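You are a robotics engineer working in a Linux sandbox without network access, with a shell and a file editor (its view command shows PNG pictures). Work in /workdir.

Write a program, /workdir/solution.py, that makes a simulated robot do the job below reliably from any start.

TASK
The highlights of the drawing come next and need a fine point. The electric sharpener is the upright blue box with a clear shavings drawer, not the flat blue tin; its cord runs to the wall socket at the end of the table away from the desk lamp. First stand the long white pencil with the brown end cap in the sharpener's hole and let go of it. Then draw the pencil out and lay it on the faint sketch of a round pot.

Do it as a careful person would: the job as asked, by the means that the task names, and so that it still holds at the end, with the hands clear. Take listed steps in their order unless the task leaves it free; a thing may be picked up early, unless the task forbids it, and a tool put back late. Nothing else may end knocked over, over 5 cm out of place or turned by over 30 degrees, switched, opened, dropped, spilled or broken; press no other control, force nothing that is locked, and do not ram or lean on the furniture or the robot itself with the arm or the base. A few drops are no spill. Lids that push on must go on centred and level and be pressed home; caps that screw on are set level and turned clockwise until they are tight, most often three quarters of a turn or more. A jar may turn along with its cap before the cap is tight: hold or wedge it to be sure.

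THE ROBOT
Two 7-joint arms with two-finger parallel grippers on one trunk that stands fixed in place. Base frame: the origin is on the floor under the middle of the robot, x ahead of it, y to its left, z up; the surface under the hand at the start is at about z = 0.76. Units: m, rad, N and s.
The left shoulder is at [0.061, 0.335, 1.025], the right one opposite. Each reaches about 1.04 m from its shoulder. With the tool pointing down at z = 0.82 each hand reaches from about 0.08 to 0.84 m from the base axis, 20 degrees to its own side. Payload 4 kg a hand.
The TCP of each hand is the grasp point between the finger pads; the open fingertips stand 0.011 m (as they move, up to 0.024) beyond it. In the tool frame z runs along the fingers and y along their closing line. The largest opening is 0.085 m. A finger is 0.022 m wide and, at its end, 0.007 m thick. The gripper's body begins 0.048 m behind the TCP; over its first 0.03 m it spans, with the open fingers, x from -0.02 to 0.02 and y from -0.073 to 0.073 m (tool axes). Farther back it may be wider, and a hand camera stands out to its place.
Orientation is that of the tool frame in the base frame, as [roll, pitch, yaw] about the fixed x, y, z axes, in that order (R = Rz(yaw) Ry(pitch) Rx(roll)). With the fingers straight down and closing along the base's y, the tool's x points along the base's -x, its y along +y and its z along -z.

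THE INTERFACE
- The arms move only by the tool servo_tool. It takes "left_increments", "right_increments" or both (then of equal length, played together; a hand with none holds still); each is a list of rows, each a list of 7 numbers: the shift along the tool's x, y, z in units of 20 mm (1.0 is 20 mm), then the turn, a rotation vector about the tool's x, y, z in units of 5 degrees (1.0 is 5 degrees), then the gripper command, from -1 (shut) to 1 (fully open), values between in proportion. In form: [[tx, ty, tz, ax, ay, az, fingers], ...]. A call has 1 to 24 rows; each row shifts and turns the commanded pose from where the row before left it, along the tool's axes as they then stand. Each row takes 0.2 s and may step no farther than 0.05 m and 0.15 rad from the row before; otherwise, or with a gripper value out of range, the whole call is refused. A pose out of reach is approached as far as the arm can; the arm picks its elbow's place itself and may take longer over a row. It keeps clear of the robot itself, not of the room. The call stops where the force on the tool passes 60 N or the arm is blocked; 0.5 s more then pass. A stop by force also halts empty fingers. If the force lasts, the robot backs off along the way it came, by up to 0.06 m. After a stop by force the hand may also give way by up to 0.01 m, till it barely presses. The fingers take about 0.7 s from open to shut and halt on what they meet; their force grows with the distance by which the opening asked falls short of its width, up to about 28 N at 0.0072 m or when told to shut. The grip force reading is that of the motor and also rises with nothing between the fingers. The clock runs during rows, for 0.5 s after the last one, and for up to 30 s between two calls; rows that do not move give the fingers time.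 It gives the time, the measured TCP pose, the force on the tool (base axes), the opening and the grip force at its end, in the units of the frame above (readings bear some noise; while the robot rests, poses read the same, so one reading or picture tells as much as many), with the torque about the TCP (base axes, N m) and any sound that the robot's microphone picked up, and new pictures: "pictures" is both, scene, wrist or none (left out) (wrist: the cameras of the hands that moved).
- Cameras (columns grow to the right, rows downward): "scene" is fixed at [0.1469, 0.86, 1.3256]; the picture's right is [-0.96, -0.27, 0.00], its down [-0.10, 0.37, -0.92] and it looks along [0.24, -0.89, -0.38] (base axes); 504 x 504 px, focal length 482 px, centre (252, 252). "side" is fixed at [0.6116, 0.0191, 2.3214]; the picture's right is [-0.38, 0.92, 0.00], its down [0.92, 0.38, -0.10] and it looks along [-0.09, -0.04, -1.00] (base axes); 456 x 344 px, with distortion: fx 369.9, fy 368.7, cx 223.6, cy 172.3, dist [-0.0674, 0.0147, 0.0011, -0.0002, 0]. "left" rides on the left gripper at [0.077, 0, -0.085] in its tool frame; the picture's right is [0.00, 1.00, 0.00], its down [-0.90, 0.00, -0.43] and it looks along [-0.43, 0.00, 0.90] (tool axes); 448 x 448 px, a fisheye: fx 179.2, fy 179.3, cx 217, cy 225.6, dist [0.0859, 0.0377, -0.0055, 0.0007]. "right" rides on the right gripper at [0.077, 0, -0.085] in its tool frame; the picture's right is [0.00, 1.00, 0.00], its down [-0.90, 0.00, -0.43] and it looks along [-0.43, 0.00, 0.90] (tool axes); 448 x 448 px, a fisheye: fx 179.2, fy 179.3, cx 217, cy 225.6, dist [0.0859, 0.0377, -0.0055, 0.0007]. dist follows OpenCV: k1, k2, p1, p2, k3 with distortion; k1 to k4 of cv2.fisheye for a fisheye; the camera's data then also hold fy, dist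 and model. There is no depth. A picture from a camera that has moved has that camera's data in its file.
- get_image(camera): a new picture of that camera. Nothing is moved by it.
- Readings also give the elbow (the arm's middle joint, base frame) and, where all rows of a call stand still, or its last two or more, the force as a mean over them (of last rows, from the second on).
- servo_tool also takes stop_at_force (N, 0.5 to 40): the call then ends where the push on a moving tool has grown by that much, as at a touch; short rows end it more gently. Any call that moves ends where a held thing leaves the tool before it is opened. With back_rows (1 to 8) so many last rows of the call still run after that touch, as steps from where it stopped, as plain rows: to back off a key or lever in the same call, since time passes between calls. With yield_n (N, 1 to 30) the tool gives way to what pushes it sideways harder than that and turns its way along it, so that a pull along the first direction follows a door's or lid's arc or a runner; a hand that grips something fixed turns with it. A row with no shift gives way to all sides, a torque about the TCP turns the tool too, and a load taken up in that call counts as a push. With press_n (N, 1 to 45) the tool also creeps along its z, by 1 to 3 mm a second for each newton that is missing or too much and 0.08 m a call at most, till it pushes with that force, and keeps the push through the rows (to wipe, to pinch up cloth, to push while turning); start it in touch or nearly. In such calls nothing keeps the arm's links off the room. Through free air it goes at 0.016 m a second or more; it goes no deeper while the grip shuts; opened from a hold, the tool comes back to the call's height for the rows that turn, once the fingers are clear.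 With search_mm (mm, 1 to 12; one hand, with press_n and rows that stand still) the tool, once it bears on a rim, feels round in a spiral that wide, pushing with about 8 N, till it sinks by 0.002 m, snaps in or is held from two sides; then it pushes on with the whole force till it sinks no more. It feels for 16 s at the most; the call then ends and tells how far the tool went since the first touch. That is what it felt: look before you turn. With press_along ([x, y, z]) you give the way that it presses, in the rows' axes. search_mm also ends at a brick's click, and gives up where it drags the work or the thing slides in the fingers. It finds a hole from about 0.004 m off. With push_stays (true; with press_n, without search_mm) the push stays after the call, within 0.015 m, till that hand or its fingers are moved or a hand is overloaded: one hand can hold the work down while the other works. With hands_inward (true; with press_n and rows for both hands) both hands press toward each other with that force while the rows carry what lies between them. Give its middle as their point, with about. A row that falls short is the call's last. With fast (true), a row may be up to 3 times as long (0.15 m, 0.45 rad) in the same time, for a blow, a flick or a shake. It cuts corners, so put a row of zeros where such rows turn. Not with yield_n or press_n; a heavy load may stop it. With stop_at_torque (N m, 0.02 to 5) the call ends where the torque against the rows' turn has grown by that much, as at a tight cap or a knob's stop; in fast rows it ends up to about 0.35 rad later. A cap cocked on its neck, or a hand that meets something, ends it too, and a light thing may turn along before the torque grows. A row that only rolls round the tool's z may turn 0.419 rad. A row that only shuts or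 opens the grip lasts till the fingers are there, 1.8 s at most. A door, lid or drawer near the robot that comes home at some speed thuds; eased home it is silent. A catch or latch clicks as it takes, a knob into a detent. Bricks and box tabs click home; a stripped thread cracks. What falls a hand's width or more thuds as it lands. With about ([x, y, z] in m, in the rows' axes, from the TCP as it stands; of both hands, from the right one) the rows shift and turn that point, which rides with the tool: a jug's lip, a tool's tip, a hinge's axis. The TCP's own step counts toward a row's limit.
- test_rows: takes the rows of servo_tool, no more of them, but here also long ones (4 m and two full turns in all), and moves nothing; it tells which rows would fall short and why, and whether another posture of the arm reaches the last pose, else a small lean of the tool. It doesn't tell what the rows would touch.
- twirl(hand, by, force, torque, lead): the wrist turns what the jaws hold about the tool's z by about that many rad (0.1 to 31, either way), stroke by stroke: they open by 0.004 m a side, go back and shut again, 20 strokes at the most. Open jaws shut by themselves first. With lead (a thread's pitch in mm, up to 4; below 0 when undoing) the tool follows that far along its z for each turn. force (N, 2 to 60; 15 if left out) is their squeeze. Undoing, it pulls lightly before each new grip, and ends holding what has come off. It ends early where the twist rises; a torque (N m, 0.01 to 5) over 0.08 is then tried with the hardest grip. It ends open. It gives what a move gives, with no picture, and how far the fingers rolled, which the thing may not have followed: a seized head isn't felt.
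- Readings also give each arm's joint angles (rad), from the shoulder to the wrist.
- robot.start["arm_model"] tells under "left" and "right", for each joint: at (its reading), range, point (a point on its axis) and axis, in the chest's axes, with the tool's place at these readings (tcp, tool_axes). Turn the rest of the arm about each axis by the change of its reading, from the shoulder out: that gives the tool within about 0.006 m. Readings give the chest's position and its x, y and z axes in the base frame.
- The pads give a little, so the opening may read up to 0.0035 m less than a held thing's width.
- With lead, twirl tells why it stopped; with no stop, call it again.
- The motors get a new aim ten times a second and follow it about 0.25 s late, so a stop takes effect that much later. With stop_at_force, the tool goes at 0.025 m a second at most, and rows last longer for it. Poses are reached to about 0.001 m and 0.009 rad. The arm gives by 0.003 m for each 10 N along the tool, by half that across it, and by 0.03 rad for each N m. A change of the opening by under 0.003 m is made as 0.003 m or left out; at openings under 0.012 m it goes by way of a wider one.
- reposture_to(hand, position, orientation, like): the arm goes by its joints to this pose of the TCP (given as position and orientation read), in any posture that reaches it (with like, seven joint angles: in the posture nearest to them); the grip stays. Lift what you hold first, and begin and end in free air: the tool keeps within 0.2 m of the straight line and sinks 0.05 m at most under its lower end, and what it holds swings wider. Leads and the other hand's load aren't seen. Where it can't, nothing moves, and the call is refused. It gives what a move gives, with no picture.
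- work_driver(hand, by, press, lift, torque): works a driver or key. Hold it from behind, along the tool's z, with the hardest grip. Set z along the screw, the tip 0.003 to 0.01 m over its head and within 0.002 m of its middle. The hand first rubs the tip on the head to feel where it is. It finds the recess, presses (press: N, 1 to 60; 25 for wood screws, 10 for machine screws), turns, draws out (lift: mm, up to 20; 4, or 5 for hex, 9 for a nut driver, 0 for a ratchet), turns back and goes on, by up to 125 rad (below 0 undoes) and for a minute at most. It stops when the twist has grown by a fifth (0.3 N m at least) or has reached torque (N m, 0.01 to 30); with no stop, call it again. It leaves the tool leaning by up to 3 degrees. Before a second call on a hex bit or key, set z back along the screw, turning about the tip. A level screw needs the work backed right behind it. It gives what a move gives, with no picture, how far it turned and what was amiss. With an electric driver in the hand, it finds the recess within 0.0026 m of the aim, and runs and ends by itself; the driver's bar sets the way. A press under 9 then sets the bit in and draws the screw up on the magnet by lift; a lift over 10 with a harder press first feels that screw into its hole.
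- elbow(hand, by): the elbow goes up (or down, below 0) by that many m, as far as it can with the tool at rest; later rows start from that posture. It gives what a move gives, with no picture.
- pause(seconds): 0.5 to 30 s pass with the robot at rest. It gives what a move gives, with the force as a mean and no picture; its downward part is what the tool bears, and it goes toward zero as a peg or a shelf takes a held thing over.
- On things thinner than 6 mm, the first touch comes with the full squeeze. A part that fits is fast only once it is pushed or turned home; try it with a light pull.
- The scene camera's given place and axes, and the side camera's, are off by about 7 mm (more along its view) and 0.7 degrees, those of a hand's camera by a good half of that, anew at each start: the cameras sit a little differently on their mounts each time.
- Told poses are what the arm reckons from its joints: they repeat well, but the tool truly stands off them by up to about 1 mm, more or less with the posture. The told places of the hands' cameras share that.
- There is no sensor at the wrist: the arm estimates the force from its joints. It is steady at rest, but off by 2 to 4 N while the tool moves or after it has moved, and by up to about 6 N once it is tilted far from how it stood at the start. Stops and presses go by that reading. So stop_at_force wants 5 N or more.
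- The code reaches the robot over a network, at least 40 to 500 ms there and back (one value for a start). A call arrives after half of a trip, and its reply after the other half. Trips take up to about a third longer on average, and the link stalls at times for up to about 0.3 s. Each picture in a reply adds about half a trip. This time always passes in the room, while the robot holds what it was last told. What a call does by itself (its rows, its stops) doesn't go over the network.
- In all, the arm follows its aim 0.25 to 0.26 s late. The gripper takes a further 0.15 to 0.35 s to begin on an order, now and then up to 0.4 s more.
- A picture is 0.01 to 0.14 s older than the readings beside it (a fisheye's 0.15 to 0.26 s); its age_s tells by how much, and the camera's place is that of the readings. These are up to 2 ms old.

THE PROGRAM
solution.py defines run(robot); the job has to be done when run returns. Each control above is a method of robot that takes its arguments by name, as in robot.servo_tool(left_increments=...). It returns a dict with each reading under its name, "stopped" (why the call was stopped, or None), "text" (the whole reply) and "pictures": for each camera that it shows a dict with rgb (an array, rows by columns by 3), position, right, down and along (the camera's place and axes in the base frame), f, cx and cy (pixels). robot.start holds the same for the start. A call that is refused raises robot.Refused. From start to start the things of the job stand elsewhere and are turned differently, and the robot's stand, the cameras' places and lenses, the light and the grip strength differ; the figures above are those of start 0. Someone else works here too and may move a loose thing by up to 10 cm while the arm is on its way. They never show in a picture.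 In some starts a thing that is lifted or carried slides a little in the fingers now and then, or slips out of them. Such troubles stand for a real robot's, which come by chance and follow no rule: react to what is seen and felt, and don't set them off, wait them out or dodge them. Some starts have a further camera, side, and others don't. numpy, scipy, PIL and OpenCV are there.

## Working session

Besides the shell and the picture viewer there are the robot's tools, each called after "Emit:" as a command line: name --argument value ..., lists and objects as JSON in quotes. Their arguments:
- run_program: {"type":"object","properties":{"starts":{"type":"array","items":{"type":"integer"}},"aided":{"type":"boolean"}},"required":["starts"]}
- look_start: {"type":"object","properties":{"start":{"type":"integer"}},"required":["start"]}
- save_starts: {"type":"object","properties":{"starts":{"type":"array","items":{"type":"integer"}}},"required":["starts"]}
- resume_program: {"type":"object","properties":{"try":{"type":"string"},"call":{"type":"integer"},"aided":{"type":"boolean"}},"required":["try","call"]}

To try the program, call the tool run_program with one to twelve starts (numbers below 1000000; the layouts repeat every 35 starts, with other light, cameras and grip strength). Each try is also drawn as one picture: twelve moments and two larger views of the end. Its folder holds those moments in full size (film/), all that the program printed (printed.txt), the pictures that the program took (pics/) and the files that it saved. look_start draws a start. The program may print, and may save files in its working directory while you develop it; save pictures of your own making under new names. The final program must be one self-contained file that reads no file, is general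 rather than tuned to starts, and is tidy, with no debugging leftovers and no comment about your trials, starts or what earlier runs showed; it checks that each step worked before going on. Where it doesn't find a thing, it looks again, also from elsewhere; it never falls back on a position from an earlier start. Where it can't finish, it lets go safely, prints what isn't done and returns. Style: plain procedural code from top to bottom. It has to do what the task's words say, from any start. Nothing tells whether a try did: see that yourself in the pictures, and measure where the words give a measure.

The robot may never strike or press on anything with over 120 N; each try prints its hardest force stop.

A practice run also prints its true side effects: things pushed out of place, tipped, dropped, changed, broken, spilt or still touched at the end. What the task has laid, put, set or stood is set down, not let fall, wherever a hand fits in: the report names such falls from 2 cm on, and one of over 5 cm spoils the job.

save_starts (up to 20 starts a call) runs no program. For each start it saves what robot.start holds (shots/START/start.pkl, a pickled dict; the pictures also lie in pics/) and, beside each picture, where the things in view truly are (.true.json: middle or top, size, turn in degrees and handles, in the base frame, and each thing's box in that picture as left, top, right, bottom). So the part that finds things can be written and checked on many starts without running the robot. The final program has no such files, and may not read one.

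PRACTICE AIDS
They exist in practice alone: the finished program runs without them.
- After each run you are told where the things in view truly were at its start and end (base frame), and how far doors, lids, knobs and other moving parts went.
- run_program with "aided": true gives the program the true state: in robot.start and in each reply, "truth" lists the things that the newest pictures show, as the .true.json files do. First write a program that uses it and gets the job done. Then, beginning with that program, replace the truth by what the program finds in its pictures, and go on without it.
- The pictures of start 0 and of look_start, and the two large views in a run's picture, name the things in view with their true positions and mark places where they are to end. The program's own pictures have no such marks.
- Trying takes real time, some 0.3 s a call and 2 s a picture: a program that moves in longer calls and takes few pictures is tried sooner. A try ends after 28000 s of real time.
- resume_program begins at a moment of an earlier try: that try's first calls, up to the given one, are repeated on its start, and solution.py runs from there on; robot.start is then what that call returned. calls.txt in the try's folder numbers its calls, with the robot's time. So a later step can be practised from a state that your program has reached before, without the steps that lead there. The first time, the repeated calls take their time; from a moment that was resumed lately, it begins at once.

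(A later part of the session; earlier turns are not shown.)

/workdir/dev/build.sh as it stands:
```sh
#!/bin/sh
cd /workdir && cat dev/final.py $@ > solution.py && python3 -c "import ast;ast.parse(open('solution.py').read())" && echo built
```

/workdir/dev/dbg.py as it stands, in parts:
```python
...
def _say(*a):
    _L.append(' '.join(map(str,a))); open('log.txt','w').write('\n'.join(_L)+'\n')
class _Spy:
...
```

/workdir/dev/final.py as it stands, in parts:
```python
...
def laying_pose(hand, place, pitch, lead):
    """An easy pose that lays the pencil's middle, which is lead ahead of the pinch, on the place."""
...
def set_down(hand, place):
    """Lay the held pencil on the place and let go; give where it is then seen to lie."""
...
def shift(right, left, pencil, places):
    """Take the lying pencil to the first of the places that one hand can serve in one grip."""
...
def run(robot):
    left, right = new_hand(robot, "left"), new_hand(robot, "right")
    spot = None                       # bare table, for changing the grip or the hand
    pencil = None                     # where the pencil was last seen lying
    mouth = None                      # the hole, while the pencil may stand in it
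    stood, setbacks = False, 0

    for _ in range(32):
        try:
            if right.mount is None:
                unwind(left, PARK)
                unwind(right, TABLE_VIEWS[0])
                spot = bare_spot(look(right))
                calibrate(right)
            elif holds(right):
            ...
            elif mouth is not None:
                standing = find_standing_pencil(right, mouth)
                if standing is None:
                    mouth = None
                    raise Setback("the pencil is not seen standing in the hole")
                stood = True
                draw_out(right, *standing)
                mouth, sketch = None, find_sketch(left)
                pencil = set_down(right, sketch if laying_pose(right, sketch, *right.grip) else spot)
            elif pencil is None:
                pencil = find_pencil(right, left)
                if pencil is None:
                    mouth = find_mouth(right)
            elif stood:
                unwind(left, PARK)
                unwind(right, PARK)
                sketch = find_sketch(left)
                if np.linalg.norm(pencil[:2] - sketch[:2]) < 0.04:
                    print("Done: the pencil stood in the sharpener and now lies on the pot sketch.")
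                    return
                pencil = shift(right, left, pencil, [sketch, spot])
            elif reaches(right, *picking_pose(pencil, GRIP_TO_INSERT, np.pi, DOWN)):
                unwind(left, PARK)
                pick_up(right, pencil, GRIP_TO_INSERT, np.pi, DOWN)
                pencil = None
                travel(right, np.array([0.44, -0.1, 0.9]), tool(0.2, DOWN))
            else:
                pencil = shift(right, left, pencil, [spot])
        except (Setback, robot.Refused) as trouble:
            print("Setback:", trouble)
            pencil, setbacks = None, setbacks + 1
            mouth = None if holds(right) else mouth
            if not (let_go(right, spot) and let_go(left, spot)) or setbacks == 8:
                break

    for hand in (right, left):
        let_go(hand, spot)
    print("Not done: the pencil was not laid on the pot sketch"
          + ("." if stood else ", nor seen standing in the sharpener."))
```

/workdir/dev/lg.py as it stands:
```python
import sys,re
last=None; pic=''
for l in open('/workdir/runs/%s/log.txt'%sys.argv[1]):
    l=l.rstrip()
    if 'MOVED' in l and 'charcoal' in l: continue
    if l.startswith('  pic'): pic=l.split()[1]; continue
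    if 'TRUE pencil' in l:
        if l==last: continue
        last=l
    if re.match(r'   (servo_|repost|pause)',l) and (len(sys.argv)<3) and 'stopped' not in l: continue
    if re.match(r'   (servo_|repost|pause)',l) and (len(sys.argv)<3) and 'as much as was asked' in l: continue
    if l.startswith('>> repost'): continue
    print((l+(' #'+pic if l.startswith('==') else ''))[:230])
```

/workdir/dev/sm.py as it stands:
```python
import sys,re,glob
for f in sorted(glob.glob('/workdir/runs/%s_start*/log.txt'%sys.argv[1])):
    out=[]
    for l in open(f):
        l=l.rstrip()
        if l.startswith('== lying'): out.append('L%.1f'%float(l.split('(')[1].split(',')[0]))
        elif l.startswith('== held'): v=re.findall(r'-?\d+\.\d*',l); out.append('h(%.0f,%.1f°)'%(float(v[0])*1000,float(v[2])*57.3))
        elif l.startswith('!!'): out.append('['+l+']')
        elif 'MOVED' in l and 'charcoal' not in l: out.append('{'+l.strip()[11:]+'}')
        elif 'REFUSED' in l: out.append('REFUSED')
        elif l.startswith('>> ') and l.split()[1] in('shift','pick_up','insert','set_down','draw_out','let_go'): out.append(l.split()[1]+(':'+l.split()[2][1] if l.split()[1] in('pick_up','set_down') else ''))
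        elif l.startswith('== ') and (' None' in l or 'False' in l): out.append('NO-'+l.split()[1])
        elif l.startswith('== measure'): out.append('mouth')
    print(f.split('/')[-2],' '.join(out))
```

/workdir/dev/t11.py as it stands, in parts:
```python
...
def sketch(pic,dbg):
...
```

Emit:
run_program --starts '[80,81,82,83,84,85,86,87,88,89]'

```text
start 80: the program ran to its end; ended at 190 s after 72 calls; force stops 0; side effects: none; picture: runs/013_start80/film.png
truly, at the start (base frame, m): white charcoal pencil middle [0.345, -0.054, 0.764], turned 23.0 degrees; sharpener top [0.883, -0.329, 0.825], turned 114.0 degrees; pot sketch middle [0.652, 0.249, 0.76], its own corners [[0.509, 0.361, 0.76], [0.499, 0.151, 0.76], [0.796, 0.138, 0.76], [0.805, 0.347, 0.76]], 100% lying open; soft charcoal pencil middle [0.567, 0.075, 0.763], turned -170.0 degrees; medium charcoal pencil middle [0.6, 0.064, 0.763], turned -168.0 degrees; sandpaper block middle [0.52, -0.17, 0.764], turned -70.0 degrees; medium charcoal pencil middle [0.65, 0.083, 0.763], turned -168.0 degrees; soft charcoal pencil middle [0.657, 0.102, 0.763], turned -163.0 degrees; soft charcoal pencil middle [0.642, 0.046, 0.763], turned -170.0 degrees; medium charcoal pencil middle [0.668, 0.071, 0.763], turned 12.0 degrees; soft charcoal pencil middle [0.673, 0.096, 0.763], turned -168.0 degrees; sponge middle [0.505, -0.41, 0.776]; medium charcoal pencil middle [0.37, 0.4, 0.763], turned -90.0 degrees; vinyl eraser middle [0.61, -0.08, 0.766], turned 15.0 degrees; paper blending stump middle [0.29, 0.4, 0.766], turned -90.0 degrees; thin paper stump middle [0.63, -0.295, 0.764], turned 5.0 degrees
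truly, at the end (base frame, m): white charcoal pencil middle [0.648, 0.257, 0.764], turned 65.0 degrees; sharpener top [0.883, -0.329, 0.825], turned 114.0 degrees; pot sketch middle [0.652, 0.249, 0.76], its own corners [[0.509, 0.36, 0.76], [0.5, 0.15, 0.76], [0.796, 0.138, 0.76], [0.805, 0.348, 0.76]], 100% lying open; sponge middle [0.505, -0.41, 0.776]; medium charcoal pencil middle [0.37, 0.4, 0.763], turned -90.0 degrees; electric eraser middle [0.637, -0.39, 0.769], turned 0.0 degrees; finished leaf study middle [0.615, 0.595, 0.76], its own corners [[0.461, 0.692, 0.76], [0.472, 0.482, 0.76], [0.769, 0.498, 0.762], [0.758, 0.707, 0.76]], 100% lying open; paper blending stump middle [0.29, 0.4, 0.766], turned -90.0 degrees; hard charcoal pencil middle [0.64, -0.335, 0.763], turned -4.0 degrees; pencil pot middle [0.74, -0.41, 0.81], turned -90.0 degrees; thin paper stump middle [0.63, -0.295, 0.764], turned 5.0 degrees; drawing board middle [0.58, -0.765, 0.809], turned -90.0 degrees; small blending brush middle [0.64, -0.25, 0.764], turned -13.0 degrees; sandpaper block middle [0.52, -0.17, 0.764], turned -70.0 degrees
truly, parts that move: electric eraser button slides from 0 (shut) to 2 (open) mm: -0 at the start, -0 to -0 on the way, -0 at the end; compass leg turns from 0 (shut) to 45 (open) degrees: 0 at the start, 0 to 0 on the way, 0 at the end; dial turns from 0 (shut) to 355 (open) degrees: 0 at the start, 0 to 0 on the way, 0 at the end
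Done: the pencil stood in the sharpener and now lies on the pot sketch.
time 188.6

start 81: the program ran to its end; ended at 156 s after 70 calls; force stops 0; side effects: none; picture: runs/013_start81/film.png
truly, at the start (base frame, m): white charcoal pencil middle [0.351, -0.231, 0.764], turned -19.0 degrees; sharpener top [0.95, -0.335, 0.825], turned 11.0 degrees; pot sketch middle [0.702, 0.199, 0.76], its own corners [[0.559, 0.311, 0.76], [0.549, 0.101, 0.76], [0.846, 0.088, 0.76], [0.855, 0.297, 0.76]], 100% lying open; soft charcoal pencil middle [0.617, 0.025, 0.763], turned -170.0 degrees; medium charcoal pencil middle [0.65, 0.014, 0.763], turned -168.0 degrees; sandpaper block middle [0.57, -0.22, 0.764], turned -70.0 degrees; sponge middle [0.555, -0.46, 0.776]; medium charcoal pencil middle [0.7, 0.033, 0.763], turned -168.0 degrees; soft charcoal pencil middle [0.692, -0.004, 0.763], turned -170.0 degrees; soft charcoal pencil middle [0.707, 0.052, 0.763], turned -163.0 degrees; medium charcoal pencil middle [0.718, 0.021, 0.763], turned 12.0 degrees; soft charcoal pencil middle [0.723, 0.046, 0.763], turned -168.0 degrees; medium charcoal pencil middle [0.42, 0.35, 0.763], turned -90.0 degrees; vinyl eraser middle [0.66, -0.13, 0.766], turned 15.0 degrees; paper blending stump middle [0.34, 0.35, 0.766], turned -90.0 degrees; thin paper stump middle [0.68, -0.345, 0.764], turned 5.0 degrees
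truly, at the end (base frame, m): white charcoal pencil middle [0.705, 0.201, 0.764], turned 59.0 degrees; sharpener top [0.95, -0.335, 0.825], turned 11.0 degrees; pot sketch middle [0.702, 0.2, 0.76], its own corners [[0.559, 0.311, 0.76], [0.549, 0.101, 0.76], [0.846, 0.088, 0.76], [0.856, 0.298, 0.76]], 100% lying open; sponge middle [0.555, -0.46, 0.776]; medium charcoal pencil middle [0.42, 0.35, 0.763], turned -90.0 degrees; paper blending stump middle [0.34, 0.35, 0.766], turned -90.0 degrees; electric eraser middle [0.687, -0.44, 0.769], turned 0.0 degrees; finished leaf study middle [0.665, 0.545, 0.76], its own corners [[0.511, 0.642, 0.76], [0.522, 0.432, 0.76], [0.819, 0.448, 0.762], [0.808, 0.657, 0.76]], 100% lying open; hard charcoal pencil middle [0.69, -0.385, 0.763], turned -4.0 degrees; thin paper stump middle [0.68, -0.345, 0.764], turned 5.0 degrees; sandpaper block middle [0.57, -0.22, 0.764], turned -70.0 degrees; pencil pot middle [0.79, -0.46, 0.81], turned -90.0 degrees; small blending brush middle [0.69, -0.3, 0.764], turned -13.0 degrees; lamp shade middle [0.721, 0.85, 1.165], turned to 0.0 degrees (shut 0.0, open -40.0)
truly, parts that move: lamp shade turns from 0 (shut) to -40 (open) degrees: 0 at the start, 0 to 0 on the way, 0 at the end; electric eraser button slides from 0 (shut) to 2 (open) mm: -0 at the start, -0 to -0 on the way, -0 at the end; compass leg turns from 0 (shut) to 45 (open) degrees: 0 at the start, 0 to 0 on the way, 0 at the end; dial turns from 0 (shut) to 355 (open) degrees: 0 at the start, 0 to 0 on the way, 0 at the end
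Done: the pencil stood in the sharpener and now lies on the pot sketch.
time 155.6

start 82: the program ran to its end; ended at 235 s after 90 calls; force stops 0; side effects: none; picture: runs/013_start82/film.png
truly, at the start (base frame, m): white charcoal pencil middle [0.259, -0.263, 0.764], turned -38.0 degrees; sharpener top [0.933, -0.391, 0.825], turned 120.0 degrees; pot sketch middle [0.652, 0.249, 0.76], its own corners [[0.509, 0.361, 0.76], [0.499, 0.151, 0.76], [0.796, 0.138, 0.76], [0.805, 0.347, 0.76]], 100% lying open; soft charcoal pencil middle [0.567, 0.075, 0.763], turned -170.0 degrees; medium charcoal pencil middle [0.6, 0.064, 0.763], turned -168.0 degrees; soft charcoal pencil middle [0.642, 0.046, 0.763], turned -170.0 degrees; medium charcoal pencil middle [0.65, 0.083, 0.763], turned -168.0 degrees; sponge middle [0.505, -0.41, 0.776]; medium charcoal pencil middle [0.668, 0.071, 0.763], turned 12.0 degrees; soft charcoal pencil middle [0.657, 0.102, 0.763], turned -163.0 degrees; vinyl eraser middle [0.61, -0.08, 0.766], turned 15.0 degrees; soft charcoal pencil middle [0.673, 0.096, 0.763], turned -168.0 degrees; sandpaper block middle [0.52, -0.17, 0.764], turned -70.0 degrees; electric eraser middle [0.637, -0.39, 0.769], turned 0.0 degrees; large blending brush middle [0.729, 0.055, 0.764], turned 48.0 degrees; hard charcoal pencil middle [0.64, -0.335, 0.763], turned -4.0 degrees
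truly, at the end (base frame, m): white charcoal pencil middle [0.653, 0.255, 0.764], turned 65.0 degrees; sharpener top [0.933, -0.391, 0.825], turned 120.0 degrees; pot sketch middle [0.653, 0.249, 0.76], its own corners [[0.509, 0.36, 0.76], [0.5, 0.151, 0.76], [0.796, 0.138, 0.76], [0.806, 0.348, 0.76]], 100% lying open; sponge middle [0.505, -0.41, 0.776]; medium charcoal pencil middle [0.37, 0.4, 0.763], turned -90.0 degrees; electric eraser middle [0.637, -0.39, 0.769], turned 0.0 degrees; finished leaf study middle [0.615, 0.595, 0.76], its own corners [[0.461, 0.692, 0.76], [0.472, 0.482, 0.76], [0.769, 0.498, 0.762], [0.758, 0.707, 0.76]], 100% lying open; paper blending stump middle [0.29, 0.4, 0.766], turned -90.0 degrees; hard charcoal pencil middle [0.64, -0.335, 0.763], turned -4.0 degrees; pencil pot middle [0.74, -0.41, 0.81], turned -90.0 degrees; thin paper stump middle [0.63, -0.295, 0.764], turned 5.0 degrees; drawing board middle [0.58, -0.765, 0.809], turned -90.0 degrees; small blending brush middle [0.64, -0.25, 0.764], turned -13.0 degrees; sandpaper block middle [0.52, -0.17, 0.764], turned -70.0 degrees
truly, parts that move: electric eraser button slides from 0 (shut) to 2 (open) mm: -0 at the start, -0 to -0 on the way, -0 at the end; compass leg turns from 0 (shut) to 45 (open) degrees: 0 at the start, 0 to 0 on the way, 0 at the end; drawing board clip turns from 0 (shut) to 32 (open) degrees: -0 at the start, -0 to -0 on the way, -0 at the end; pastel box lid turns from 0 (shut) to 105 (open) degrees: -0 at the start, -0 to -0 on the way, -0 at the end; dial turns from 0 (shut) to 355 (open) degrees: 0 at the start, 0 to 0 on the way, 0 at the end
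Done: the pencil stood in the sharpener and now lies on the pot sketch.
time 234.2

start 83: the program ran to its end; ended at 244 s after 91 calls; force stops 0; side effects: none; picture: runs/013_start83/film.png
truly, at the start (base frame, m): white charcoal pencil middle [0.268, -0.223, 0.764], turned -96.0 degrees; sharpener top [0.985, -0.269, 0.825], turned -97.0 degrees; pot sketch middle [0.652, 0.299, 0.76], its own corners [[0.509, 0.411, 0.76], [0.499, 0.201, 0.76], [0.796, 0.188, 0.76], [0.805, 0.398, 0.76]], 100% lying open; sandpaper block middle [0.52, -0.12, 0.764], turned -70.0 degrees; sponge middle [0.505, -0.36, 0.776]; soft charcoal pencil middle [0.567, 0.125, 0.763], turned -170.0 degrees; medium charcoal pencil middle [0.6, 0.115, 0.763], turned -168.0 degrees; thin paper stump middle [0.63, -0.245, 0.764], turned 5.0 degrees; soft charcoal pencil middle [0.642, 0.096, 0.763], turned -170.0 degrees; medium charcoal pencil middle [0.65, 0.133, 0.763], turned -168.0 degrees; small blending brush middle [0.64, -0.2, 0.764], turned -13.0 degrees; hard charcoal pencil middle [0.64, -0.285, 0.763], turned -4.0 degrees; medium charcoal pencil middle [0.668, 0.121, 0.763], turned 12.0 degrees; vinyl eraser middle [0.61, -0.03, 0.766], turned 15.0 degrees; soft charcoal pencil middle [0.657, 0.152, 0.763], turned -163.0 degrees; electric eraser middle [0.637, -0.34, 0.769], turned 0.0 degrees
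truly, at the end (base frame, m): white charcoal pencil middle [0.651, 0.303, 0.764], turned 67.0 degrees; sharpener top [0.985, -0.269, 0.825], turned -97.0 degrees; pot sketch middle [0.653, 0.3, 0.76], its own corners [[0.51, 0.412, 0.76], [0.5, 0.202, 0.76], [0.796, 0.188, 0.76], [0.806, 0.398, 0.76]], 100% lying open; sponge middle [0.505, -0.36, 0.776]; medium charcoal pencil middle [0.37, 0.45, 0.763], turned -90.0 degrees; paper blending stump middle [0.29, 0.45, 0.766], turned -90.0 degrees; electric eraser middle [0.637, -0.34, 0.769], turned 0.0 degrees; drawing board middle [0.58, -0.715, 0.809], turned -90.0 degrees; finished leaf study middle [0.615, 0.645, 0.76], its own corners [[0.461, 0.742, 0.76], [0.472, 0.532, 0.76], [0.769, 0.548, 0.762], [0.758, 0.758, 0.76]], 100% lying open; pencil pot middle [0.74, -0.36, 0.81], turned -90.0 degrees; hard charcoal pencil middle [0.64, -0.285, 0.763], turned -4.0 degrees; thin paper stump middle [0.63, -0.245, 0.764], turned 5.0 degrees; drawing board clip middle [0.722, -0.715, 0.814], turned to -0.0 degrees (shut 0.0, open 32.0)
truly, parts that move: electric eraser button slides from 0 (shut) to 2 (open) mm: -0 at the start, -0 to -0 on the way, -0 at the end; compass leg turns from 0 (shut) to 45 (open) degrees: 0 at the start, 0 to 0 on the way, 0 at the end; drawing board clip turns from 0 (shut) to 32 (open) degrees: -0 at the start, -0 to -0 on the way, -0 at the end; dial turns from 0 (shut) to 355 (open) degrees: 0 at the start, 0 to 0 on the way, 0 at the end
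Setback: stopped in row 4 (right hand): the held thing left the tool; the commanded pose is now the measured one
Done: the pencil stood in the sharpener and now lies on the pot sketch.
time 242.8

start 84: the program ran to its end; ended at 158 s after 70 calls; force stops 0; side effects: none; picture: runs/013_start84/film.png
truly, at the start (base frame, m): white charcoal pencil middle [0.366, -0.124, 0.764], turned 45.0 degrees; sharpener top [0.995, -0.218, 0.825], turned -87.0 degrees; pot sketch middle [0.702, 0.249, 0.76], its own corners [[0.559, 0.361, 0.76], [0.549, 0.151, 0.76], [0.846, 0.138, 0.76], [0.855, 0.348, 0.76]], 100% lying open; sandpaper block middle [0.57, -0.17, 0.764], turned -70.0 degrees; soft charcoal pencil middle [0.617, 0.075, 0.763], turned -170.0 degrees; medium charcoal pencil middle [0.65, 0.065, 0.763], turned -168.0 degrees; sponge middle [0.555, -0.41, 0.776]; medium charcoal pencil middle [0.7, 0.083, 0.763], turned -168.0 degrees; soft charcoal pencil middle [0.692, 0.046, 0.763], turned -170.0 degrees; soft charcoal pencil middle [0.707, 0.102, 0.763], turned -163.0 degrees; medium charcoal pencil middle [0.718, 0.071, 0.763], turned 12.0 degrees; medium charcoal pencil middle [0.42, 0.4, 0.763], turned -90.0 degrees; soft charcoal pencil middle [0.723, 0.096, 0.763], turned -168.0 degrees; vinyl eraser middle [0.66, -0.08, 0.766], turned 15.0 degrees; thin paper stump middle [0.68, -0.295, 0.764], turned 5.0 degrees; paper blending stump middle [0.34, 0.4, 0.766], turned -90.0 degrees
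truly, at the end (base frame, m): white charcoal pencil middle [0.699, 0.257, 0.764], turned 63.0 degrees; sharpener top [0.995, -0.218, 0.825], turned -87.0 degrees; pot sketch middle [0.702, 0.25, 0.76], its own corners [[0.558, 0.361, 0.76], [0.55, 0.151, 0.76], [0.847, 0.139, 0.76], [0.855, 0.349, 0.76]], 100% lying open; sponge middle [0.555, -0.41, 0.776]; medium charcoal pencil middle [0.42, 0.4, 0.763], turned -90.0 degrees; paper blending stump middle [0.34, 0.4, 0.766], turned -90.0 degrees; electric eraser middle [0.687, -0.39, 0.769], turned 0.0 degrees; electric eraser button middle [0.703, -0.39, 0.779], slid to -0.0 (shut 0.0, open 0.002); finished leaf study middle [0.665, 0.595, 0.76], its own corners [[0.511, 0.692, 0.76], [0.522, 0.482, 0.76], [0.819, 0.498, 0.762], [0.808, 0.708, 0.76]], 100% lying open; hard charcoal pencil middle [0.69, -0.335, 0.763], turned -4.0 degrees; thin paper stump middle [0.68, -0.295, 0.764], turned 5.0 degrees; pencil pot middle [0.79, -0.41, 0.81], turned -90.0 degrees; drawing board middle [0.63, -0.765, 0.809], turned -90.0 degrees; sandpaper block middle [0.57, -0.17, 0.764], turned -70.0 degrees; small blending brush middle [0.69, -0.25, 0.764], turned -13.0 degrees
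truly, parts that move: electric eraser button slides from 0 (shut) to 2 (open) mm: -0 at the start, -0 to -0 on the way, -0 at the end; compass leg turns from 0 (shut) to 45 (open) degrees: 0 at the start, 0 to 0 on the way, 0 at the end; dial turns from 0 (shut) to 355 (open) degrees: 0 at the start, 0 to 0 on the way, 0 at the end
Done: the pencil stood in the sharpener and now lies on the pot sketch.
time 157.7

start 85: the program ran to its end; ended at 179 s after 70 calls; force stops 0; side effects: none; picture: runs/013_start85/film.png
truly, at the start (base frame, m): white charcoal pencil middle [0.269, -0.102, 0.764], turned -39.0 degrees; sharpener top [0.918, -0.404, 0.825], turned -106.0 degrees; pot sketch middle [0.652, 0.299, 0.76], its own corners [[0.509, 0.411, 0.76], [0.499, 0.201, 0.76], [0.796, 0.188, 0.76], [0.805, 0.397, 0.76]], 100% lying open; sandpaper block middle [0.52, -0.12, 0.764], turned -70.0 degrees; sponge middle [0.505, -0.36, 0.776]; thin paper stump middle [0.63, -0.245, 0.764], turned 5.0 degrees; soft charcoal pencil middle [0.567, 0.125, 0.763], turned -170.0 degrees; small blending brush middle [0.64, -0.2, 0.764], turned -13.0 degrees; hard charcoal pencil middle [0.64, -0.285, 0.763], turned -4.0 degrees; medium charcoal pencil middle [0.6, 0.114, 0.763], turned -168.0 degrees; electric eraser middle [0.637, -0.34, 0.769], turned 0.0 degrees; vinyl eraser middle [0.61, -0.03, 0.766], turned 15.0 degrees; soft charcoal pencil middle [0.642, 0.096, 0.763], turned -170.0 degrees; medium charcoal pencil middle [0.65, 0.133, 0.763], turned -168.0 degrees; soft charcoal pencil middle [0.657, 0.152, 0.763], turned -163.0 degrees; medium charcoal pencil middle [0.668, 0.121, 0.763], turned 12.0 degrees
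truly, at the end (base frame, m): white charcoal pencil middle [0.661, 0.301, 0.764], turned 66.0 degrees; sharpener top [0.918, -0.404, 0.825], turned -106.0 degrees; pot sketch middle [0.652, 0.3, 0.76], its own corners [[0.508, 0.41, 0.76], [0.5, 0.2, 0.76], [0.797, 0.189, 0.76], [0.805, 0.399, 0.76]], 100% lying open; sponge middle [0.505, -0.36, 0.776]; medium charcoal pencil middle [0.37, 0.45, 0.763], turned -90.0 degrees; paper blending stump middle [0.29, 0.45, 0.766], turned -90.0 degrees; electric eraser middle [0.637, -0.34, 0.769], turned 0.0 degrees; drawing board middle [0.58, -0.715, 0.809], turned -90.0 degrees; finished leaf study middle [0.615, 0.645, 0.76], its own corners [[0.461, 0.742, 0.76], [0.472, 0.532, 0.76], [0.769, 0.548, 0.762], [0.758, 0.757, 0.76]], 100% lying open; pencil pot middle [0.74, -0.36, 0.81], turned -90.0 degrees; hard charcoal pencil middle [0.64, -0.285, 0.763], turned -4.0 degrees; thin paper stump middle [0.63, -0.245, 0.764], turned 5.0 degrees; drawing board clip middle [0.722, -0.715, 0.814], turned to -0.0 degrees (shut 0.0, open 32.0)
truly, parts that move: electric eraser button slides from 0 (shut) to 2 (open) mm: -0 at the start, -0 to -0 on the way, -0 at the end; compass leg turns from 0 (shut) to 45 (open) degrees: 0 at the start, 0 to 0 on the way, 0 at the end; drawing board clip turns from 0 (shut) to 32 (open) degrees: -0 at the start, -0 to -0 on the way, -0 at the end; pastel box lid turns from 0 (shut) to 105 (open) degrees: -0 at the start, -0 to -0 on the way, -0 at the end
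Done: the pencil stood in the sharpener and now lies on the pot sketch.
time 177.9

start 86: the program ran to its end; ended at 159 s after 69 calls; force stops 0; side effects: none; picture: runs/013_start86/film.png
truly, at the start (base frame, m): white charcoal pencil middle [0.38, 0.021, 0.764], turned -161.0 degrees; sharpener top [0.973, -0.347, 0.825], turned 42.0 degrees; pot sketch middle [0.652, 0.249, 0.76], its own corners [[0.509, 0.361, 0.76], [0.499, 0.151, 0.76], [0.796, 0.138, 0.76], [0.805, 0.347, 0.76]], 100% lying open; sandpaper block middle [0.52, -0.17, 0.764], turned -70.0 degrees; sponge middle [0.505, -0.41, 0.776]; thin paper stump middle [0.63, -0.295, 0.764], turned 5.0 degrees; small blending brush middle [0.64, -0.25, 0.764], turned -13.0 degrees; hard charcoal pencil middle [0.64, -0.335, 0.763], turned -4.0 degrees; electric eraser middle [0.637, -0.39, 0.769], turned 0.0 degrees; soft charcoal pencil middle [0.567, 0.075, 0.763], turned -170.0 degrees; vinyl eraser middle [0.61, -0.08, 0.766], turned 15.0 degrees; medium charcoal pencil middle [0.6, 0.064, 0.763], turned -168.0 degrees; medium charcoal pencil middle [0.37, 0.4, 0.763], turned -90.0 degrees; soft charcoal pencil middle [0.657, 0.102, 0.763], turned -163.0 degrees; medium charcoal pencil middle [0.65, 0.083, 0.763], turned -168.0 degrees; pencil pot middle [0.74, -0.41, 0.81], turned -90.0 degrees
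truly, at the end (base frame, m): white charcoal pencil middle [0.658, 0.251, 0.764], turned 64.0 degrees; sharpener top [0.973, -0.347, 0.825], turned 42.0 degrees; pot sketch middle [0.653, 0.249, 0.76], its own corners [[0.509, 0.361, 0.76], [0.5, 0.151, 0.76], [0.796, 0.138, 0.76], [0.806, 0.348, 0.76]], 100% lying open; sponge middle [0.505, -0.41, 0.776]; medium charcoal pencil middle [0.37, 0.4, 0.763], turned -90.0 degrees; electric eraser middle [0.637, -0.39, 0.769], turned 0.0 degrees; finished leaf study middle [0.615, 0.595, 0.76], its own corners [[0.461, 0.692, 0.76], [0.472, 0.482, 0.76], [0.769, 0.498, 0.762], [0.758, 0.707, 0.76]], 100% lying open; paper blending stump middle [0.29, 0.4, 0.766], turned -90.0 degrees; hard charcoal pencil middle [0.64, -0.335, 0.763], turned -4.0 degrees; pencil pot middle [0.74, -0.41, 0.81], turned -90.0 degrees; thin paper stump middle [0.63, -0.295, 0.764], turned 5.0 degrees; drawing board middle [0.58, -0.765, 0.809], turned -90.0 degrees; small blending brush middle [0.64, -0.25, 0.764], turned -13.0 degrees; sandpaper block middle [0.52, -0.17, 0.764], turned -70.0 degrees
truly, parts that move: compass leg turns from 0 (shut) to 45 (open) degrees: 0 at the start, 0 to 0 on the way, 0 at the end; electric eraser button slides from 0 (shut) to 2 (open) mm: -0 at the start, -0 to -0 on the way, -0 at the end; pastel box lid turns from 0 (shut) to 105 (open) degrees: -0 at the start, -0 to -0 on the way, -0 at the end; dial turns from 0 (shut) to 355 (open) degrees: 0 at the start, 0 to 0 on the way, 0 at the end
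Done: the pencil stood in the sharpener and now lies on the pot sketch.
time 158.5

start 87: the program ran to its end; ended at 176 s after 72 calls; force stops 0; side effects: none; picture: runs/013_start87/film.png
truly, at the start (base frame, m): white charcoal pencil middle [0.28, 0.001, 0.764], turned 82.0 degrees; sharpener top [0.817, -0.227, 0.825], turned -46.0 degrees; pot sketch middle [0.652, 0.249, 0.76], its own corners [[0.509, 0.361, 0.76], [0.499, 0.151, 0.76], [0.796, 0.138, 0.76], [0.805, 0.347, 0.76]], 100% lying open; sandpaper block middle [0.52, -0.17, 0.764], turned -70.0 degrees; vinyl eraser middle [0.61, -0.08, 0.766], turned 15.0 degrees; sponge middle [0.505, -0.41, 0.776]; small blending brush middle [0.64, -0.25, 0.764], turned -13.0 degrees; thin paper stump middle [0.63, -0.295, 0.764], turned 5.0 degrees; hard charcoal pencil middle [0.64, -0.335, 0.763], turned -4.0 degrees; soft charcoal pencil middle [0.567, 0.075, 0.763], turned -170.0 degrees; medium charcoal pencil middle [0.37, 0.4, 0.763], turned -90.0 degrees; electric eraser middle [0.637, -0.39, 0.769], turned 0.0 degrees; medium charcoal pencil middle [0.6, 0.064, 0.763], turned -168.0 degrees; paper blending stump middle [0.29, 0.4, 0.766], turned -90.0 degrees; soft charcoal pencil middle [0.657, 0.102, 0.763], turned -163.0 degrees; medium charcoal pencil middle [0.65, 0.083, 0.763], turned -168.0 degrees
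truly, at the end (base frame, m): white charcoal pencil middle [0.651, 0.251, 0.764], turned 64.0 degrees; sharpener top [0.817, -0.227, 0.825], turned -46.0 degrees; pot sketch middle [0.652, 0.249, 0.76], its own corners [[0.507, 0.36, 0.76], [0.499, 0.15, 0.76], [0.796, 0.138, 0.76], [0.804, 0.348, 0.76]], 100% lying open; sponge middle [0.505, -0.41, 0.776]; medium charcoal pencil middle [0.37, 0.4, 0.763], turned -90.0 degrees; electric eraser middle [0.637, -0.39, 0.769], turned 0.0 degrees; finished leaf study middle [0.615, 0.595, 0.76], its own corners [[0.461, 0.692, 0.76], [0.472, 0.482, 0.76], [0.769, 0.498, 0.762], [0.758, 0.707, 0.76]], 100% lying open; paper blending stump middle [0.29, 0.4, 0.766], turned -90.0 degrees; hard charcoal pencil middle [0.64, -0.335, 0.763], turned -4.0 degrees; pencil pot middle [0.74, -0.41, 0.81], turned -90.0 degrees; thin paper stump middle [0.63, -0.295, 0.764], turned 5.0 degrees; drawing board middle [0.58, -0.765, 0.809], turned -90.0 degrees; small blending brush middle [0.64, -0.25, 0.764], turned -13.0 degrees; sandpaper block middle [0.52, -0.17, 0.764], turned -70.0 degrees
truly, parts that move: electric eraser button slides from 0 (shut) to 2 (open) mm: -0 at the start, -0 to -0 on the way, -0 at the end; compass leg turns from 0 (shut) to 45 (open) degrees: 0 at the start, 0 to 0 on the way, 0 at the end; dial turns from 0 (shut) to 355 (open) degrees: 0 at the start, 0 to 0 on the way, 0 at the end
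Done: the pencil stood in the sharpener and now lies on the pot sketch.
time 174.9

start 88: the program ran to its end; ended at 168 s after 69 calls; force stops 0; side effects: none; picture: runs/013_start88/film.png
truly, at the start (base frame, m): white charcoal pencil middle [0.339, -0.07, 0.764], turned -163.0 degrees; sharpener top [0.971, -0.396, 0.825], turned -151.0 degrees; pot sketch middle [0.652, 0.249, 0.76], its own corners [[0.509, 0.361, 0.76], [0.499, 0.151, 0.76], [0.796, 0.138, 0.76], [0.805, 0.347, 0.76]], 100% lying open; sponge middle [0.505, -0.41, 0.776]; sandpaper block middle [0.52, -0.17, 0.764], turned -70.0 degrees; thin paper stump middle [0.63, -0.295, 0.764], turned 5.0 degrees; hard charcoal pencil middle [0.64, -0.335, 0.763], turned -4.0 degrees; small blending brush middle [0.64, -0.25, 0.764], turned -13.0 degrees; electric eraser middle [0.637, -0.39, 0.769], turned 0.0 degrees; soft charcoal pencil middle [0.567, 0.075, 0.763], turned -170.0 degrees; medium charcoal pencil middle [0.6, 0.064, 0.763], turned -168.0 degrees; vinyl eraser middle [0.61, -0.08, 0.766], turned 15.0 degrees; soft charcoal pencil middle [0.642, 0.046, 0.763], turned -170.0 degrees; medium charcoal pencil middle [0.65, 0.083, 0.763], turned -168.0 degrees; soft charcoal pencil middle [0.657, 0.102, 0.763], turned -163.0 degrees; medium charcoal pencil middle [0.668, 0.071, 0.763], turned 12.0 degrees
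truly, at the end (base frame, m): white charcoal pencil middle [0.652, 0.243, 0.764], turned 64.0 degrees; sharpener top [0.971, -0.396, 0.825], turned -151.0 degrees; pot sketch middle [0.653, 0.25, 0.76], its own corners [[0.509, 0.361, 0.76], [0.5, 0.151, 0.76], [0.797, 0.139, 0.76], [0.806, 0.348, 0.76]], 100% lying open; sponge middle [0.505, -0.41, 0.776]; medium charcoal pencil middle [0.37, 0.4, 0.763], turned -90.0 degrees; electric eraser middle [0.637, -0.39, 0.769], turned 0.0 degrees; finished leaf study middle [0.615, 0.595, 0.76], its own corners [[0.461, 0.692, 0.76], [0.472, 0.482, 0.76], [0.769, 0.498, 0.762], [0.758, 0.707, 0.76]], 100% lying open; paper blending stump middle [0.29, 0.4, 0.766], turned -90.0 degrees; hard charcoal pencil middle [0.64, -0.335, 0.763], turned -4.0 degrees; pencil pot middle [0.74, -0.41, 0.81], turned -90.0 degrees; thin paper stump middle [0.63, -0.295, 0.764], turned 5.0 degrees; drawing board middle [0.58, -0.765, 0.809], turned -90.0 degrees; small blending brush middle [0.64, -0.25, 0.764], turned -13.0 degrees; sandpaper block middle [0.52, -0.17, 0.764], turned -70.0 degrees
truly, parts that move: electric eraser button slides from 0 (shut) to 2 (open) mm: -0 at the start, -0 to -0 on the way, -0 at the end; compass leg turns from 0 (shut) to 45 (open) degrees: 0 at the start, 0 to 0 on the way, 0 at the end; pastel box lid turns from 0 (shut) to 105 (open) degrees: -0 at the start, -0 to -0 on the way, -0 at the end; drawing board clip turns from 0 (shut) to 32 (open) degrees: -0 at the start, -0 to -0 on the way, -0 at the end; dial turns from 0 (shut) to 355 (open) degrees: 0 at the start, 0 to 0 on the way, 0 at the end
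Done: the pencil stood in the sharpener and now lies on the pot sketch.
time 167.3

start 89: the program ran to its end; ended at 149 s after 69 calls; force stops 0; side effects: none; picture: runs/013_start89/film.png
truly, at the start (base frame, m): white charcoal pencil middle [0.246, -0.13, 0.764], turned 150.0 degrees; sharpener top [0.858, -0.422, 0.825], turned 171.0 degrees; pot sketch middle [0.652, 0.249, 0.76], its own corners [[0.509, 0.361, 0.76], [0.499, 0.151, 0.76], [0.796, 0.138, 0.76], [0.805, 0.347, 0.76]], 100% lying open; soft charcoal pencil middle [0.567, 0.075, 0.763], turned -170.0 degrees; medium charcoal pencil middle [0.6, 0.064, 0.763], turned -168.0 degrees; soft charcoal pencil middle [0.642, 0.046, 0.763], turned -170.0 degrees; medium charcoal pencil middle [0.65, 0.083, 0.763], turned -168.0 degrees; medium charcoal pencil middle [0.668, 0.071, 0.763], turned 12.0 degrees; sponge middle [0.505, -0.41, 0.776]; soft charcoal pencil middle [0.657, 0.102, 0.763], turned -163.0 degrees; soft charcoal pencil middle [0.673, 0.096, 0.763], turned -168.0 degrees; vinyl eraser middle [0.61, -0.08, 0.766], turned 15.0 degrees; large blending brush middle [0.729, 0.055, 0.764], turned 48.0 degrees; sandpaper block middle [0.52, -0.17, 0.764], turned -70.0 degrees; electric eraser middle [0.637, -0.39, 0.769], turned 0.0 degrees; hard charcoal pencil middle [0.64, -0.335, 0.763], turned -4.0 degrees
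truly, at the end (base frame, m): white charcoal pencil middle [0.649, 0.249, 0.764], turned 65.0 degrees; sharpener top [0.858, -0.422, 0.825], turned 171.0 degrees; pot sketch middle [0.652, 0.249, 0.76], its own corners [[0.509, 0.361, 0.76], [0.499, 0.151, 0.76], [0.796, 0.137, 0.76], [0.806, 0.347, 0.76]], 100% lying open; sponge middle [0.505, -0.41, 0.776]; medium charcoal pencil middle [0.37, 0.4, 0.763], turned -90.0 degrees; electric eraser middle [0.637, -0.39, 0.769], turned 0.0 degrees; finished leaf study middle [0.615, 0.595, 0.76], its own corners [[0.461, 0.692, 0.76], [0.472, 0.482, 0.76], [0.769, 0.498, 0.762], [0.758, 0.707, 0.76]], 100% lying open; paper blending stump middle [0.29, 0.4, 0.766], turned -90.0 degrees; hard charcoal pencil middle [0.64, -0.335, 0.763], turned -4.0 degrees; pencil pot middle [0.74, -0.41, 0.81], turned -90.0 degrees; thin paper stump middle [0.63, -0.295, 0.764], turned 5.0 degrees; drawing board middle [0.58, -0.765, 0.809], turned -90.0 degrees; small blending brush middle [0.64, -0.25, 0.764], turned -13.0 degrees; sandpaper block middle [0.52, -0.17, 0.764], turned -70.0 degrees
truly, parts that move: electric eraser button slides from 0 (shut) to 2 (open) mm: -0 at the start, -0 to -0 on the way, -0 at the end; compass leg turns from 0 (shut) to 45 (open) degrees: 0 at the start, 0 to 0 on the way, 0 at the end; drawing board clip turns from 0 (shut) to 32 (open) degrees: -0 at the start, -0 to -0 on the way, -0 at the end
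Done: the pencil stood in the sharpener and now lies on the pot sketch.
time 148.5
```

```bash
cd /workdir && python3 dev/sm.py 013; python3 dev/lg.py 013_start83 v | cut -c1-200 | sed -n '18,75p'
```

```text
013_start80 L3.6 pick_up:r L6.8 L9.7 mouth insert h(-105,-4.1°) draw_out set_down:r L8.2
013_start81 L5.7 pick_up:r L7.8 L10.5 mouth insert h(-106,-3.8°) draw_out set_down:r L8.4
013_start82 L4.2 shift pick_up:r L10.3 L7.8 set_down:r L6.3 pick_up:r L6.4 L6.6 mouth insert h(-106,1.0°) draw_out set_down:r L7.4
013_start83 L9.2 shift pick_up:r L11.4 L8.1 set_down:r [!! set_down stopped in row 4 (right hand): the held thing left the tool; the commanded pose is now the measured one] [!! shift stopped in row 4 (right hand): the held thing left the tool; the commanded pose is now the measured one] let_go let_go L3.7 pick_up:r L5.9 L8.2 mouth insert h(-110,1.8°) draw_out set_down:r L5.2
013_start84 L5.4 pick_up:r L10.7 L12.5 mouth insert h(-110,-0.6°) draw_out set_down:r L8.0
013_start85 L6.7 pick_up:r L11.1 L10.5 mouth insert h(-108,0.5°) draw_out set_down:r L9.8
013_start86 L5.0 pick_up:r L7.4 L9.0 mouth insert h(-105,0.3°) draw_out set_down:r L8.8
013_start87 L10.2 pick_up:r L14.2 L10.6 mouth insert h(-107,1.0°) draw_out set_down:r L7.5
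013_start88 L5.4 pick_up:r L6.5 L9.2 mouth insert h(-108,-3.4°) draw_out set_down:r L8.8
013_start89 L6.5 pick_up:r L10.7 L9.0 mouth insert h(-105,0.7°) draw_out set_down:r L7.8
>> shift (right, left, [ 0.2682 -0.2227  4.606 ], ([0.352 0.076 0.76 ]))
>> pick_up (right, [ 0.2682 -0.2227  4.606 ], 0.081, 0.0, 1.2)
   servo_ r t 56.5 [0.2693, -0.2151, 0.9662] F [0.4, 0.1, -0.5] w 0.0852 q [0.86, 0.15, 0.08, 2.06, 0.23, 1.24, -2.57]
   servo_ r t 62.0 [0.2688, -0.2156, 0.8614] F [1.1, -0.5, 2.2] w 0.0852 q [0.84, 0.37, 0.06, 2.22, 0.28, 0.87, -2.67]
== lying_pencil (11.3707, [ 0.2687 -0.2198  4.606 ]) 1.4s #7
   servo_ r t 67.7 [0.2691, -0.2126, 0.8047] F [1.2, -1.0, 1.5] w 0.0256 q [0.86, 0.52, 0.08, 2.27, 0.31, 0.66, -2.74]
== lying_pencil (8.1494, [ 0.2683 -0.2188  4.606 ]) 1.8s #8
   servo_ r t 71.7 [0.269, -0.2119, 0.7984] F [1.2, -0.9, 2.0] w 0.0256 q [0.86, 0.54, 0.09, 2.27, 0.31, 0.64, -2.74]
   servo_ r t 73.3 [0.2692, -0.2116, 0.7921] F [1.0, -0.5, 1.4] w 0.0256 q [0.87, 0.56, 0.09, 2.28, 0.31, 0.62, -2.75]
   servo_ r t 76.0 [0.269, -0.2121, 0.7863] F [0.7, -0.3, 1.5] w 0.0256 q [0.87, 0.58, 0.09, 2.28, 0.32, 0.6, -2.75] stopped in row 9 (right hand): the force on the tool changed by as much as was aske
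== touch_table True 0.0s #8
   servo_ r t 77.8 [0.2691, -0.212, 0.7866] F [0.8, -0.1, 2.1] w 0.0072 q [0.87, 0.58, 0.09, 2.28, 0.32, 0.6, -2.75]
   servo_ r t 80.1 [0.2684, -0.2122, 0.8803] F [1.3, 0.3, -0.9] w 0.0072 q [0.86, 0.32, 0.08, 2.19, 0.26, 0.94, -2.65]
>> set_down (right, [0.352 0.076 0.76 ])
   servo_ r t 84.2 [0.4798, -0.0401, 0.95] F [-0.1, -1.7, 0.1] w 0.0072 q [0.46, 0.57, -0.24, 1.42, 0.14, 1.17, -1.17]
   servo_ r t 86.5 [0.3458, 0.0784, 0.8658] F [0.9, -1.0, 0.9] w 0.0072 q [1.13, 0.65, -0.08, 1.63, 0.51, 0.96, -1.96]
   servo_ r t 88.0 [0.3459, 0.0789, 0.8102] F [0.4, -0.4, 2.9] w 0.0 q [1.16, 0.74, -0.04, 1.67, 0.55, 0.83, -2.03] stopped in row 4 (right hand): the held thing left the tool; the commanded pose is n
!! set_down stopped in row 4 (right hand): the held thing left the tool; the commanded pose is now the measured one
!! shift stopped in row 4 (right hand): the held thing left the tool; the commanded pose is now the measured one
>> let_go (right, [0.352 0.076 0.76 ])
   servo_ r t 89.5 [0.3459, 0.0789, 0.8105] F [0.4, -0.7, 2.5] w 0.026 q [1.16, 0.74, -0.04, 1.67, 0.55, 0.83, -2.03]
   servo_ r t 92.7 [0.3456, 0.0786, 0.9801] F [0.5, -1.6, -0.4] w 0.026 q [1.12, 0.51, -0.09, 1.47, 0.44, 1.23, -1.81]
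   repost r t 100.4 [0.4804, -0.4798, 1.0801] F [0.5, -0.4, 0.0] w 0.026 q [-0.44, 0.12, 0.0, 1.67, -0.15, 1.07, 0.49]
   servo_ r t 102.3 [0.4805, -0.4796, 1.0799] F [0.5, -0.3, 0.1] w 0.0852 q [-0.44, 0.12, -0.0, 1.67, -0.15, 1.07, 0.49]
>> let_go (left, [0.352 0.076 0.76 ])
>> find_pencil (right, left)
   repost r t 106.7 [0.3596, -0.0998, 1.0199] F [0.0, -1.0, 0.7] w 0.0852 q [0.55, 0.2, -0.13, 1.72, 0.03, 1.22, -0.69]
   servo_ r t 107.8 [0.3598, -0.1, 1.0199] F [0.0, -1.0, 0.7] w 0.0852 q [0.55, 0.2, -0.13, 1.72, 0.03, 1.22, -0.69]
   servo_ r t 109.4 [0.3598, -0.1, 1.0199] F [-0.1, -1.1, 0.8] w 0.0852 q [0.55, 0.2, -0.13, 1.72, 0.03, 1.22, -0.69]
== lying_pencil (3.6731, [0.3541 0.0736 5.846 ]) 1.9s #9
>> pick_up (right, [0.3541 0.0736 5.846 ], 0.053, 3.1416, 1.5708)
   servo_ r t 117.4 [0.3286, 0.0855, 0.9629] F [0.3, -1.8, -1.1] w 0.0852 q [0.58, 0.61, -0.71, 1.44, 0.4, 1.24, 1.38]
   servo_ r t 122.9 [0.3284, 0.0854, 0.8585] F [0.4, -1.2, 1.9] w 0.0852 q [0.61, 0.74, -0.64, 1.59, 0.5, 0.98, 1.3]
== lying_pencil (5.8629, [0.3564 0.0713 5.844 ]) 1.5s #10
   servo_ r t 128.7 [0.3306, 0.0834, 0.8013] F [0.1, 0.4, 1.7] w 0.026 q [0.64, 0.82, -0.58, 1.64, 0.56, 0.86, 1.26]
== lying_pencil (8.2139, [0.3568 0.0718 5.842 ]) 1.8s #11
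   servo_ r t 132.6 [0.3317, 0.0833, 0.7952] F [-0.6, 0.4, 1.2] w 0.026 q [0.64, 0.83, -0.58, 1.65, 0.56, 0.84, 1.24]
   servo_ r t 134.2 [0.3311, 0.0839, 0.7894] F [0.0, -0.3, 1.1] w 0.026 q [0.64, 0.84, -0.57, 1.65, 0.57, 0.83, 1.24]
   servo_ r t 137.1 [0.3311, 0.0838, 0.7836] F [0.6, -0.6, 2.3] w 0.026 q [0.65, 0.85, -0.56, 1.65, 0.58, 0.82, 1.23] stopped in row 10 (right hand): the force on the tool changed by as much as was as
== touch_table True 0.0s #11
   servo_ r t 138.6 [0.3312, 0.084, 0.7839] F [0.7, 0.0, 2.3] w 0.0072 q [0.65, 0.84, -0.56, 1.65, 0.58, 0.82, 1.23]
   servo_ r t 140.9 [0.3311, 0.0837, 0.8805] F [0.3, -0.8, -1.9] w 0.0072 q [0.6, 0.7, -0.66, 1.57, 0.48, 1.03, 1.32]
   servo_ r t 146.3 [0.4402, -0.0999, 0.8996] F [-0.9, 0.1, 0.1] w 0.0068 q [0.53, 0.48, -0.02, 1.74, 0.02, 0.92, -0.35]
>> find_mouth (right)
   servo_ r t 149.0 [0.6401, -0.2395, 1.0001] F [-0.3, -1.4, 0.5] w 0.0068 q [0.49, 0.33, 0.33, 1.95, 0.33, 0.13, -0.52]
== mouth_in [ 0.987 -0.268  0.867] 0.4s #12
   servo_ r t 153.0 [0.913, -0.3526, 0.9975] F [-1.4, -3.1, -0.7] w 0.0068 q [-0.19, 0.86, -0.22, 1.26, 0.47, -0.03, -0.27]
== mouth_in [ 0.985 -0.268  0.867] 0.1s #13
== mouth_in [ 0.9854 -0.268   0.867 ] 0.2s #13
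   servo_ r t 156.2 [0.9018, -0.193, 0.9969] F [-0.7, -3.1, -0.6] w 0.0068 q [0.33, 0.84, 0.25, 1.28, 0.21, -0.03, -0.41]
== mouth_in [ 0.986 -0.269  0.867] 0.1s #14
== mouth_in [ 0.986  -0.2688  0.867 ] 0.2s #14
== measure_mouth [ 0.9851 -0.2684  0.8683] 0.7s #14
>> insert (right, [ 0.9851 -0.2684  0.8683])
   servo_ r t 159.2 [0.9654, -0.2692, 1.0053] F [-1.9, -2.8, -0.3] w 0.0068 q [0.26, 1.11, 0.41, 1.27, 0.0, -0.77, -0.36]
== held_pencil [-0.1095  0.0035  0.032 ] 0.0s #15
   servo_ r t 162.2 [0.9653, -0.269, 0.9854] F [-1.0, -1.9, 0.9] w 0.0068 q [0.26, 1.14, 0.4, 1.26, -0.02, -0.8, -0.35]
   servo_ r t 163.8 [0.9651, -0.2695, 0.9846] F [-1.0, -1.4, 0.5] w 0.0068 q [0.26, 1.14, 0.4, 1.26, -0.02, -0.8, -0.35]
```

```bash
cd /workdir && python3 - <<'E'
s=open('dev/final.py').read()
s=s.replace('''    stood, setbacks = False, 0
''','''    stood = False                     # it has been seen standing free in the hole
    laid = False                      # it was set down where it lies, and did not fall there
    setbacks = 0
''')
s=s.replace('''                pencil = set_down(right, sketch if laying_pose(right, sketch, *right.grip) else spot)
''','''                pencil, laid = set_down(right, sketch if laying_pose(right, sketch, *right.grip) else spot), True
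''')
s=s.replace('''                if np.linalg.norm(pencil[:2] - sketch[:2]) < 0.04:''','''                if laid and np.linalg.norm(pencil[:2] - sketch[:2]) < 0.04:''')
s=s.replace('''                pencil = shift(right, left, pencil, [sketch, spot])
''','''                pencil, laid = shift(right, left, pencil, [sketch, spot]), True
''')
s=s.replace('''            pencil, setbacks = None, setbacks + 1
''','''            pencil, laid, setbacks = None, False, setbacks + 1
''')
open('dev/final.py','w').write(s)
E
cat > dev/drop.py <<'E'

# ======== practice-only: open the fingers once in mid-carry, to exercise the recovery ========
_D={'n':0,'done':False}
_base_getattr=_Spy.__getattr__
def _ga(s,name):
    f=_base_getattr(s,name)
    if name!='servo_tool': return f
    def call(**k):
        if 'k' not in _D:
            rng=np.random.default_rng(int(s.start['pictures']['scene']['rgb'].astype(np.int64).sum()))
            _D['k']=int(rng.choice(_STAGES)); _D['frac']=rng.uniform(0.3,1.0); _say('DROP PLAN',_D)
        key='left_increments' if 'left_increments' in k else 'right_increments'; h=key.split('_')[0]
        rows=k[key]; far=np.abs(np.array(rows)[:,:3]).sum()*0.02>0.06
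        if _D.get('armed') and not _D['done'] and rows[0][6]==-1 and far and 'stop_at_force' not in k:
            _D['n']+=1
            if _D['n']==_D['k']:
                _D['done']=True
                m=max(1,int((len(rows)-2)*_D['frac']))
                r=f(**{key:rows[:m]+[[0]*6+[-0.5]]})
                _say('!! DROPPED at',r[h+'_position'],'stage',_D['k'])
                r=f(**{key:[[0]*6+[-1]]})
                r['stopped']='test: the held thing left the tool'
                return r
        return f(**k)
    return call
_Spy.__getattr__=_ga
_fm=find_mouth
def find_mouth(h):
    _D['armed']=True
    return _fm(h)
# stages: 1 to the sharpener view, 2-3 measuring views, 4 to the hole, 5 draw out, 6 back, 7 to the middle, 8 to the sketch
_STAGES=[1,2,3,4,6,6,7,8,8]
E
dev/build.sh dev/dbg.py dev/drop.py
```

```text
built
```

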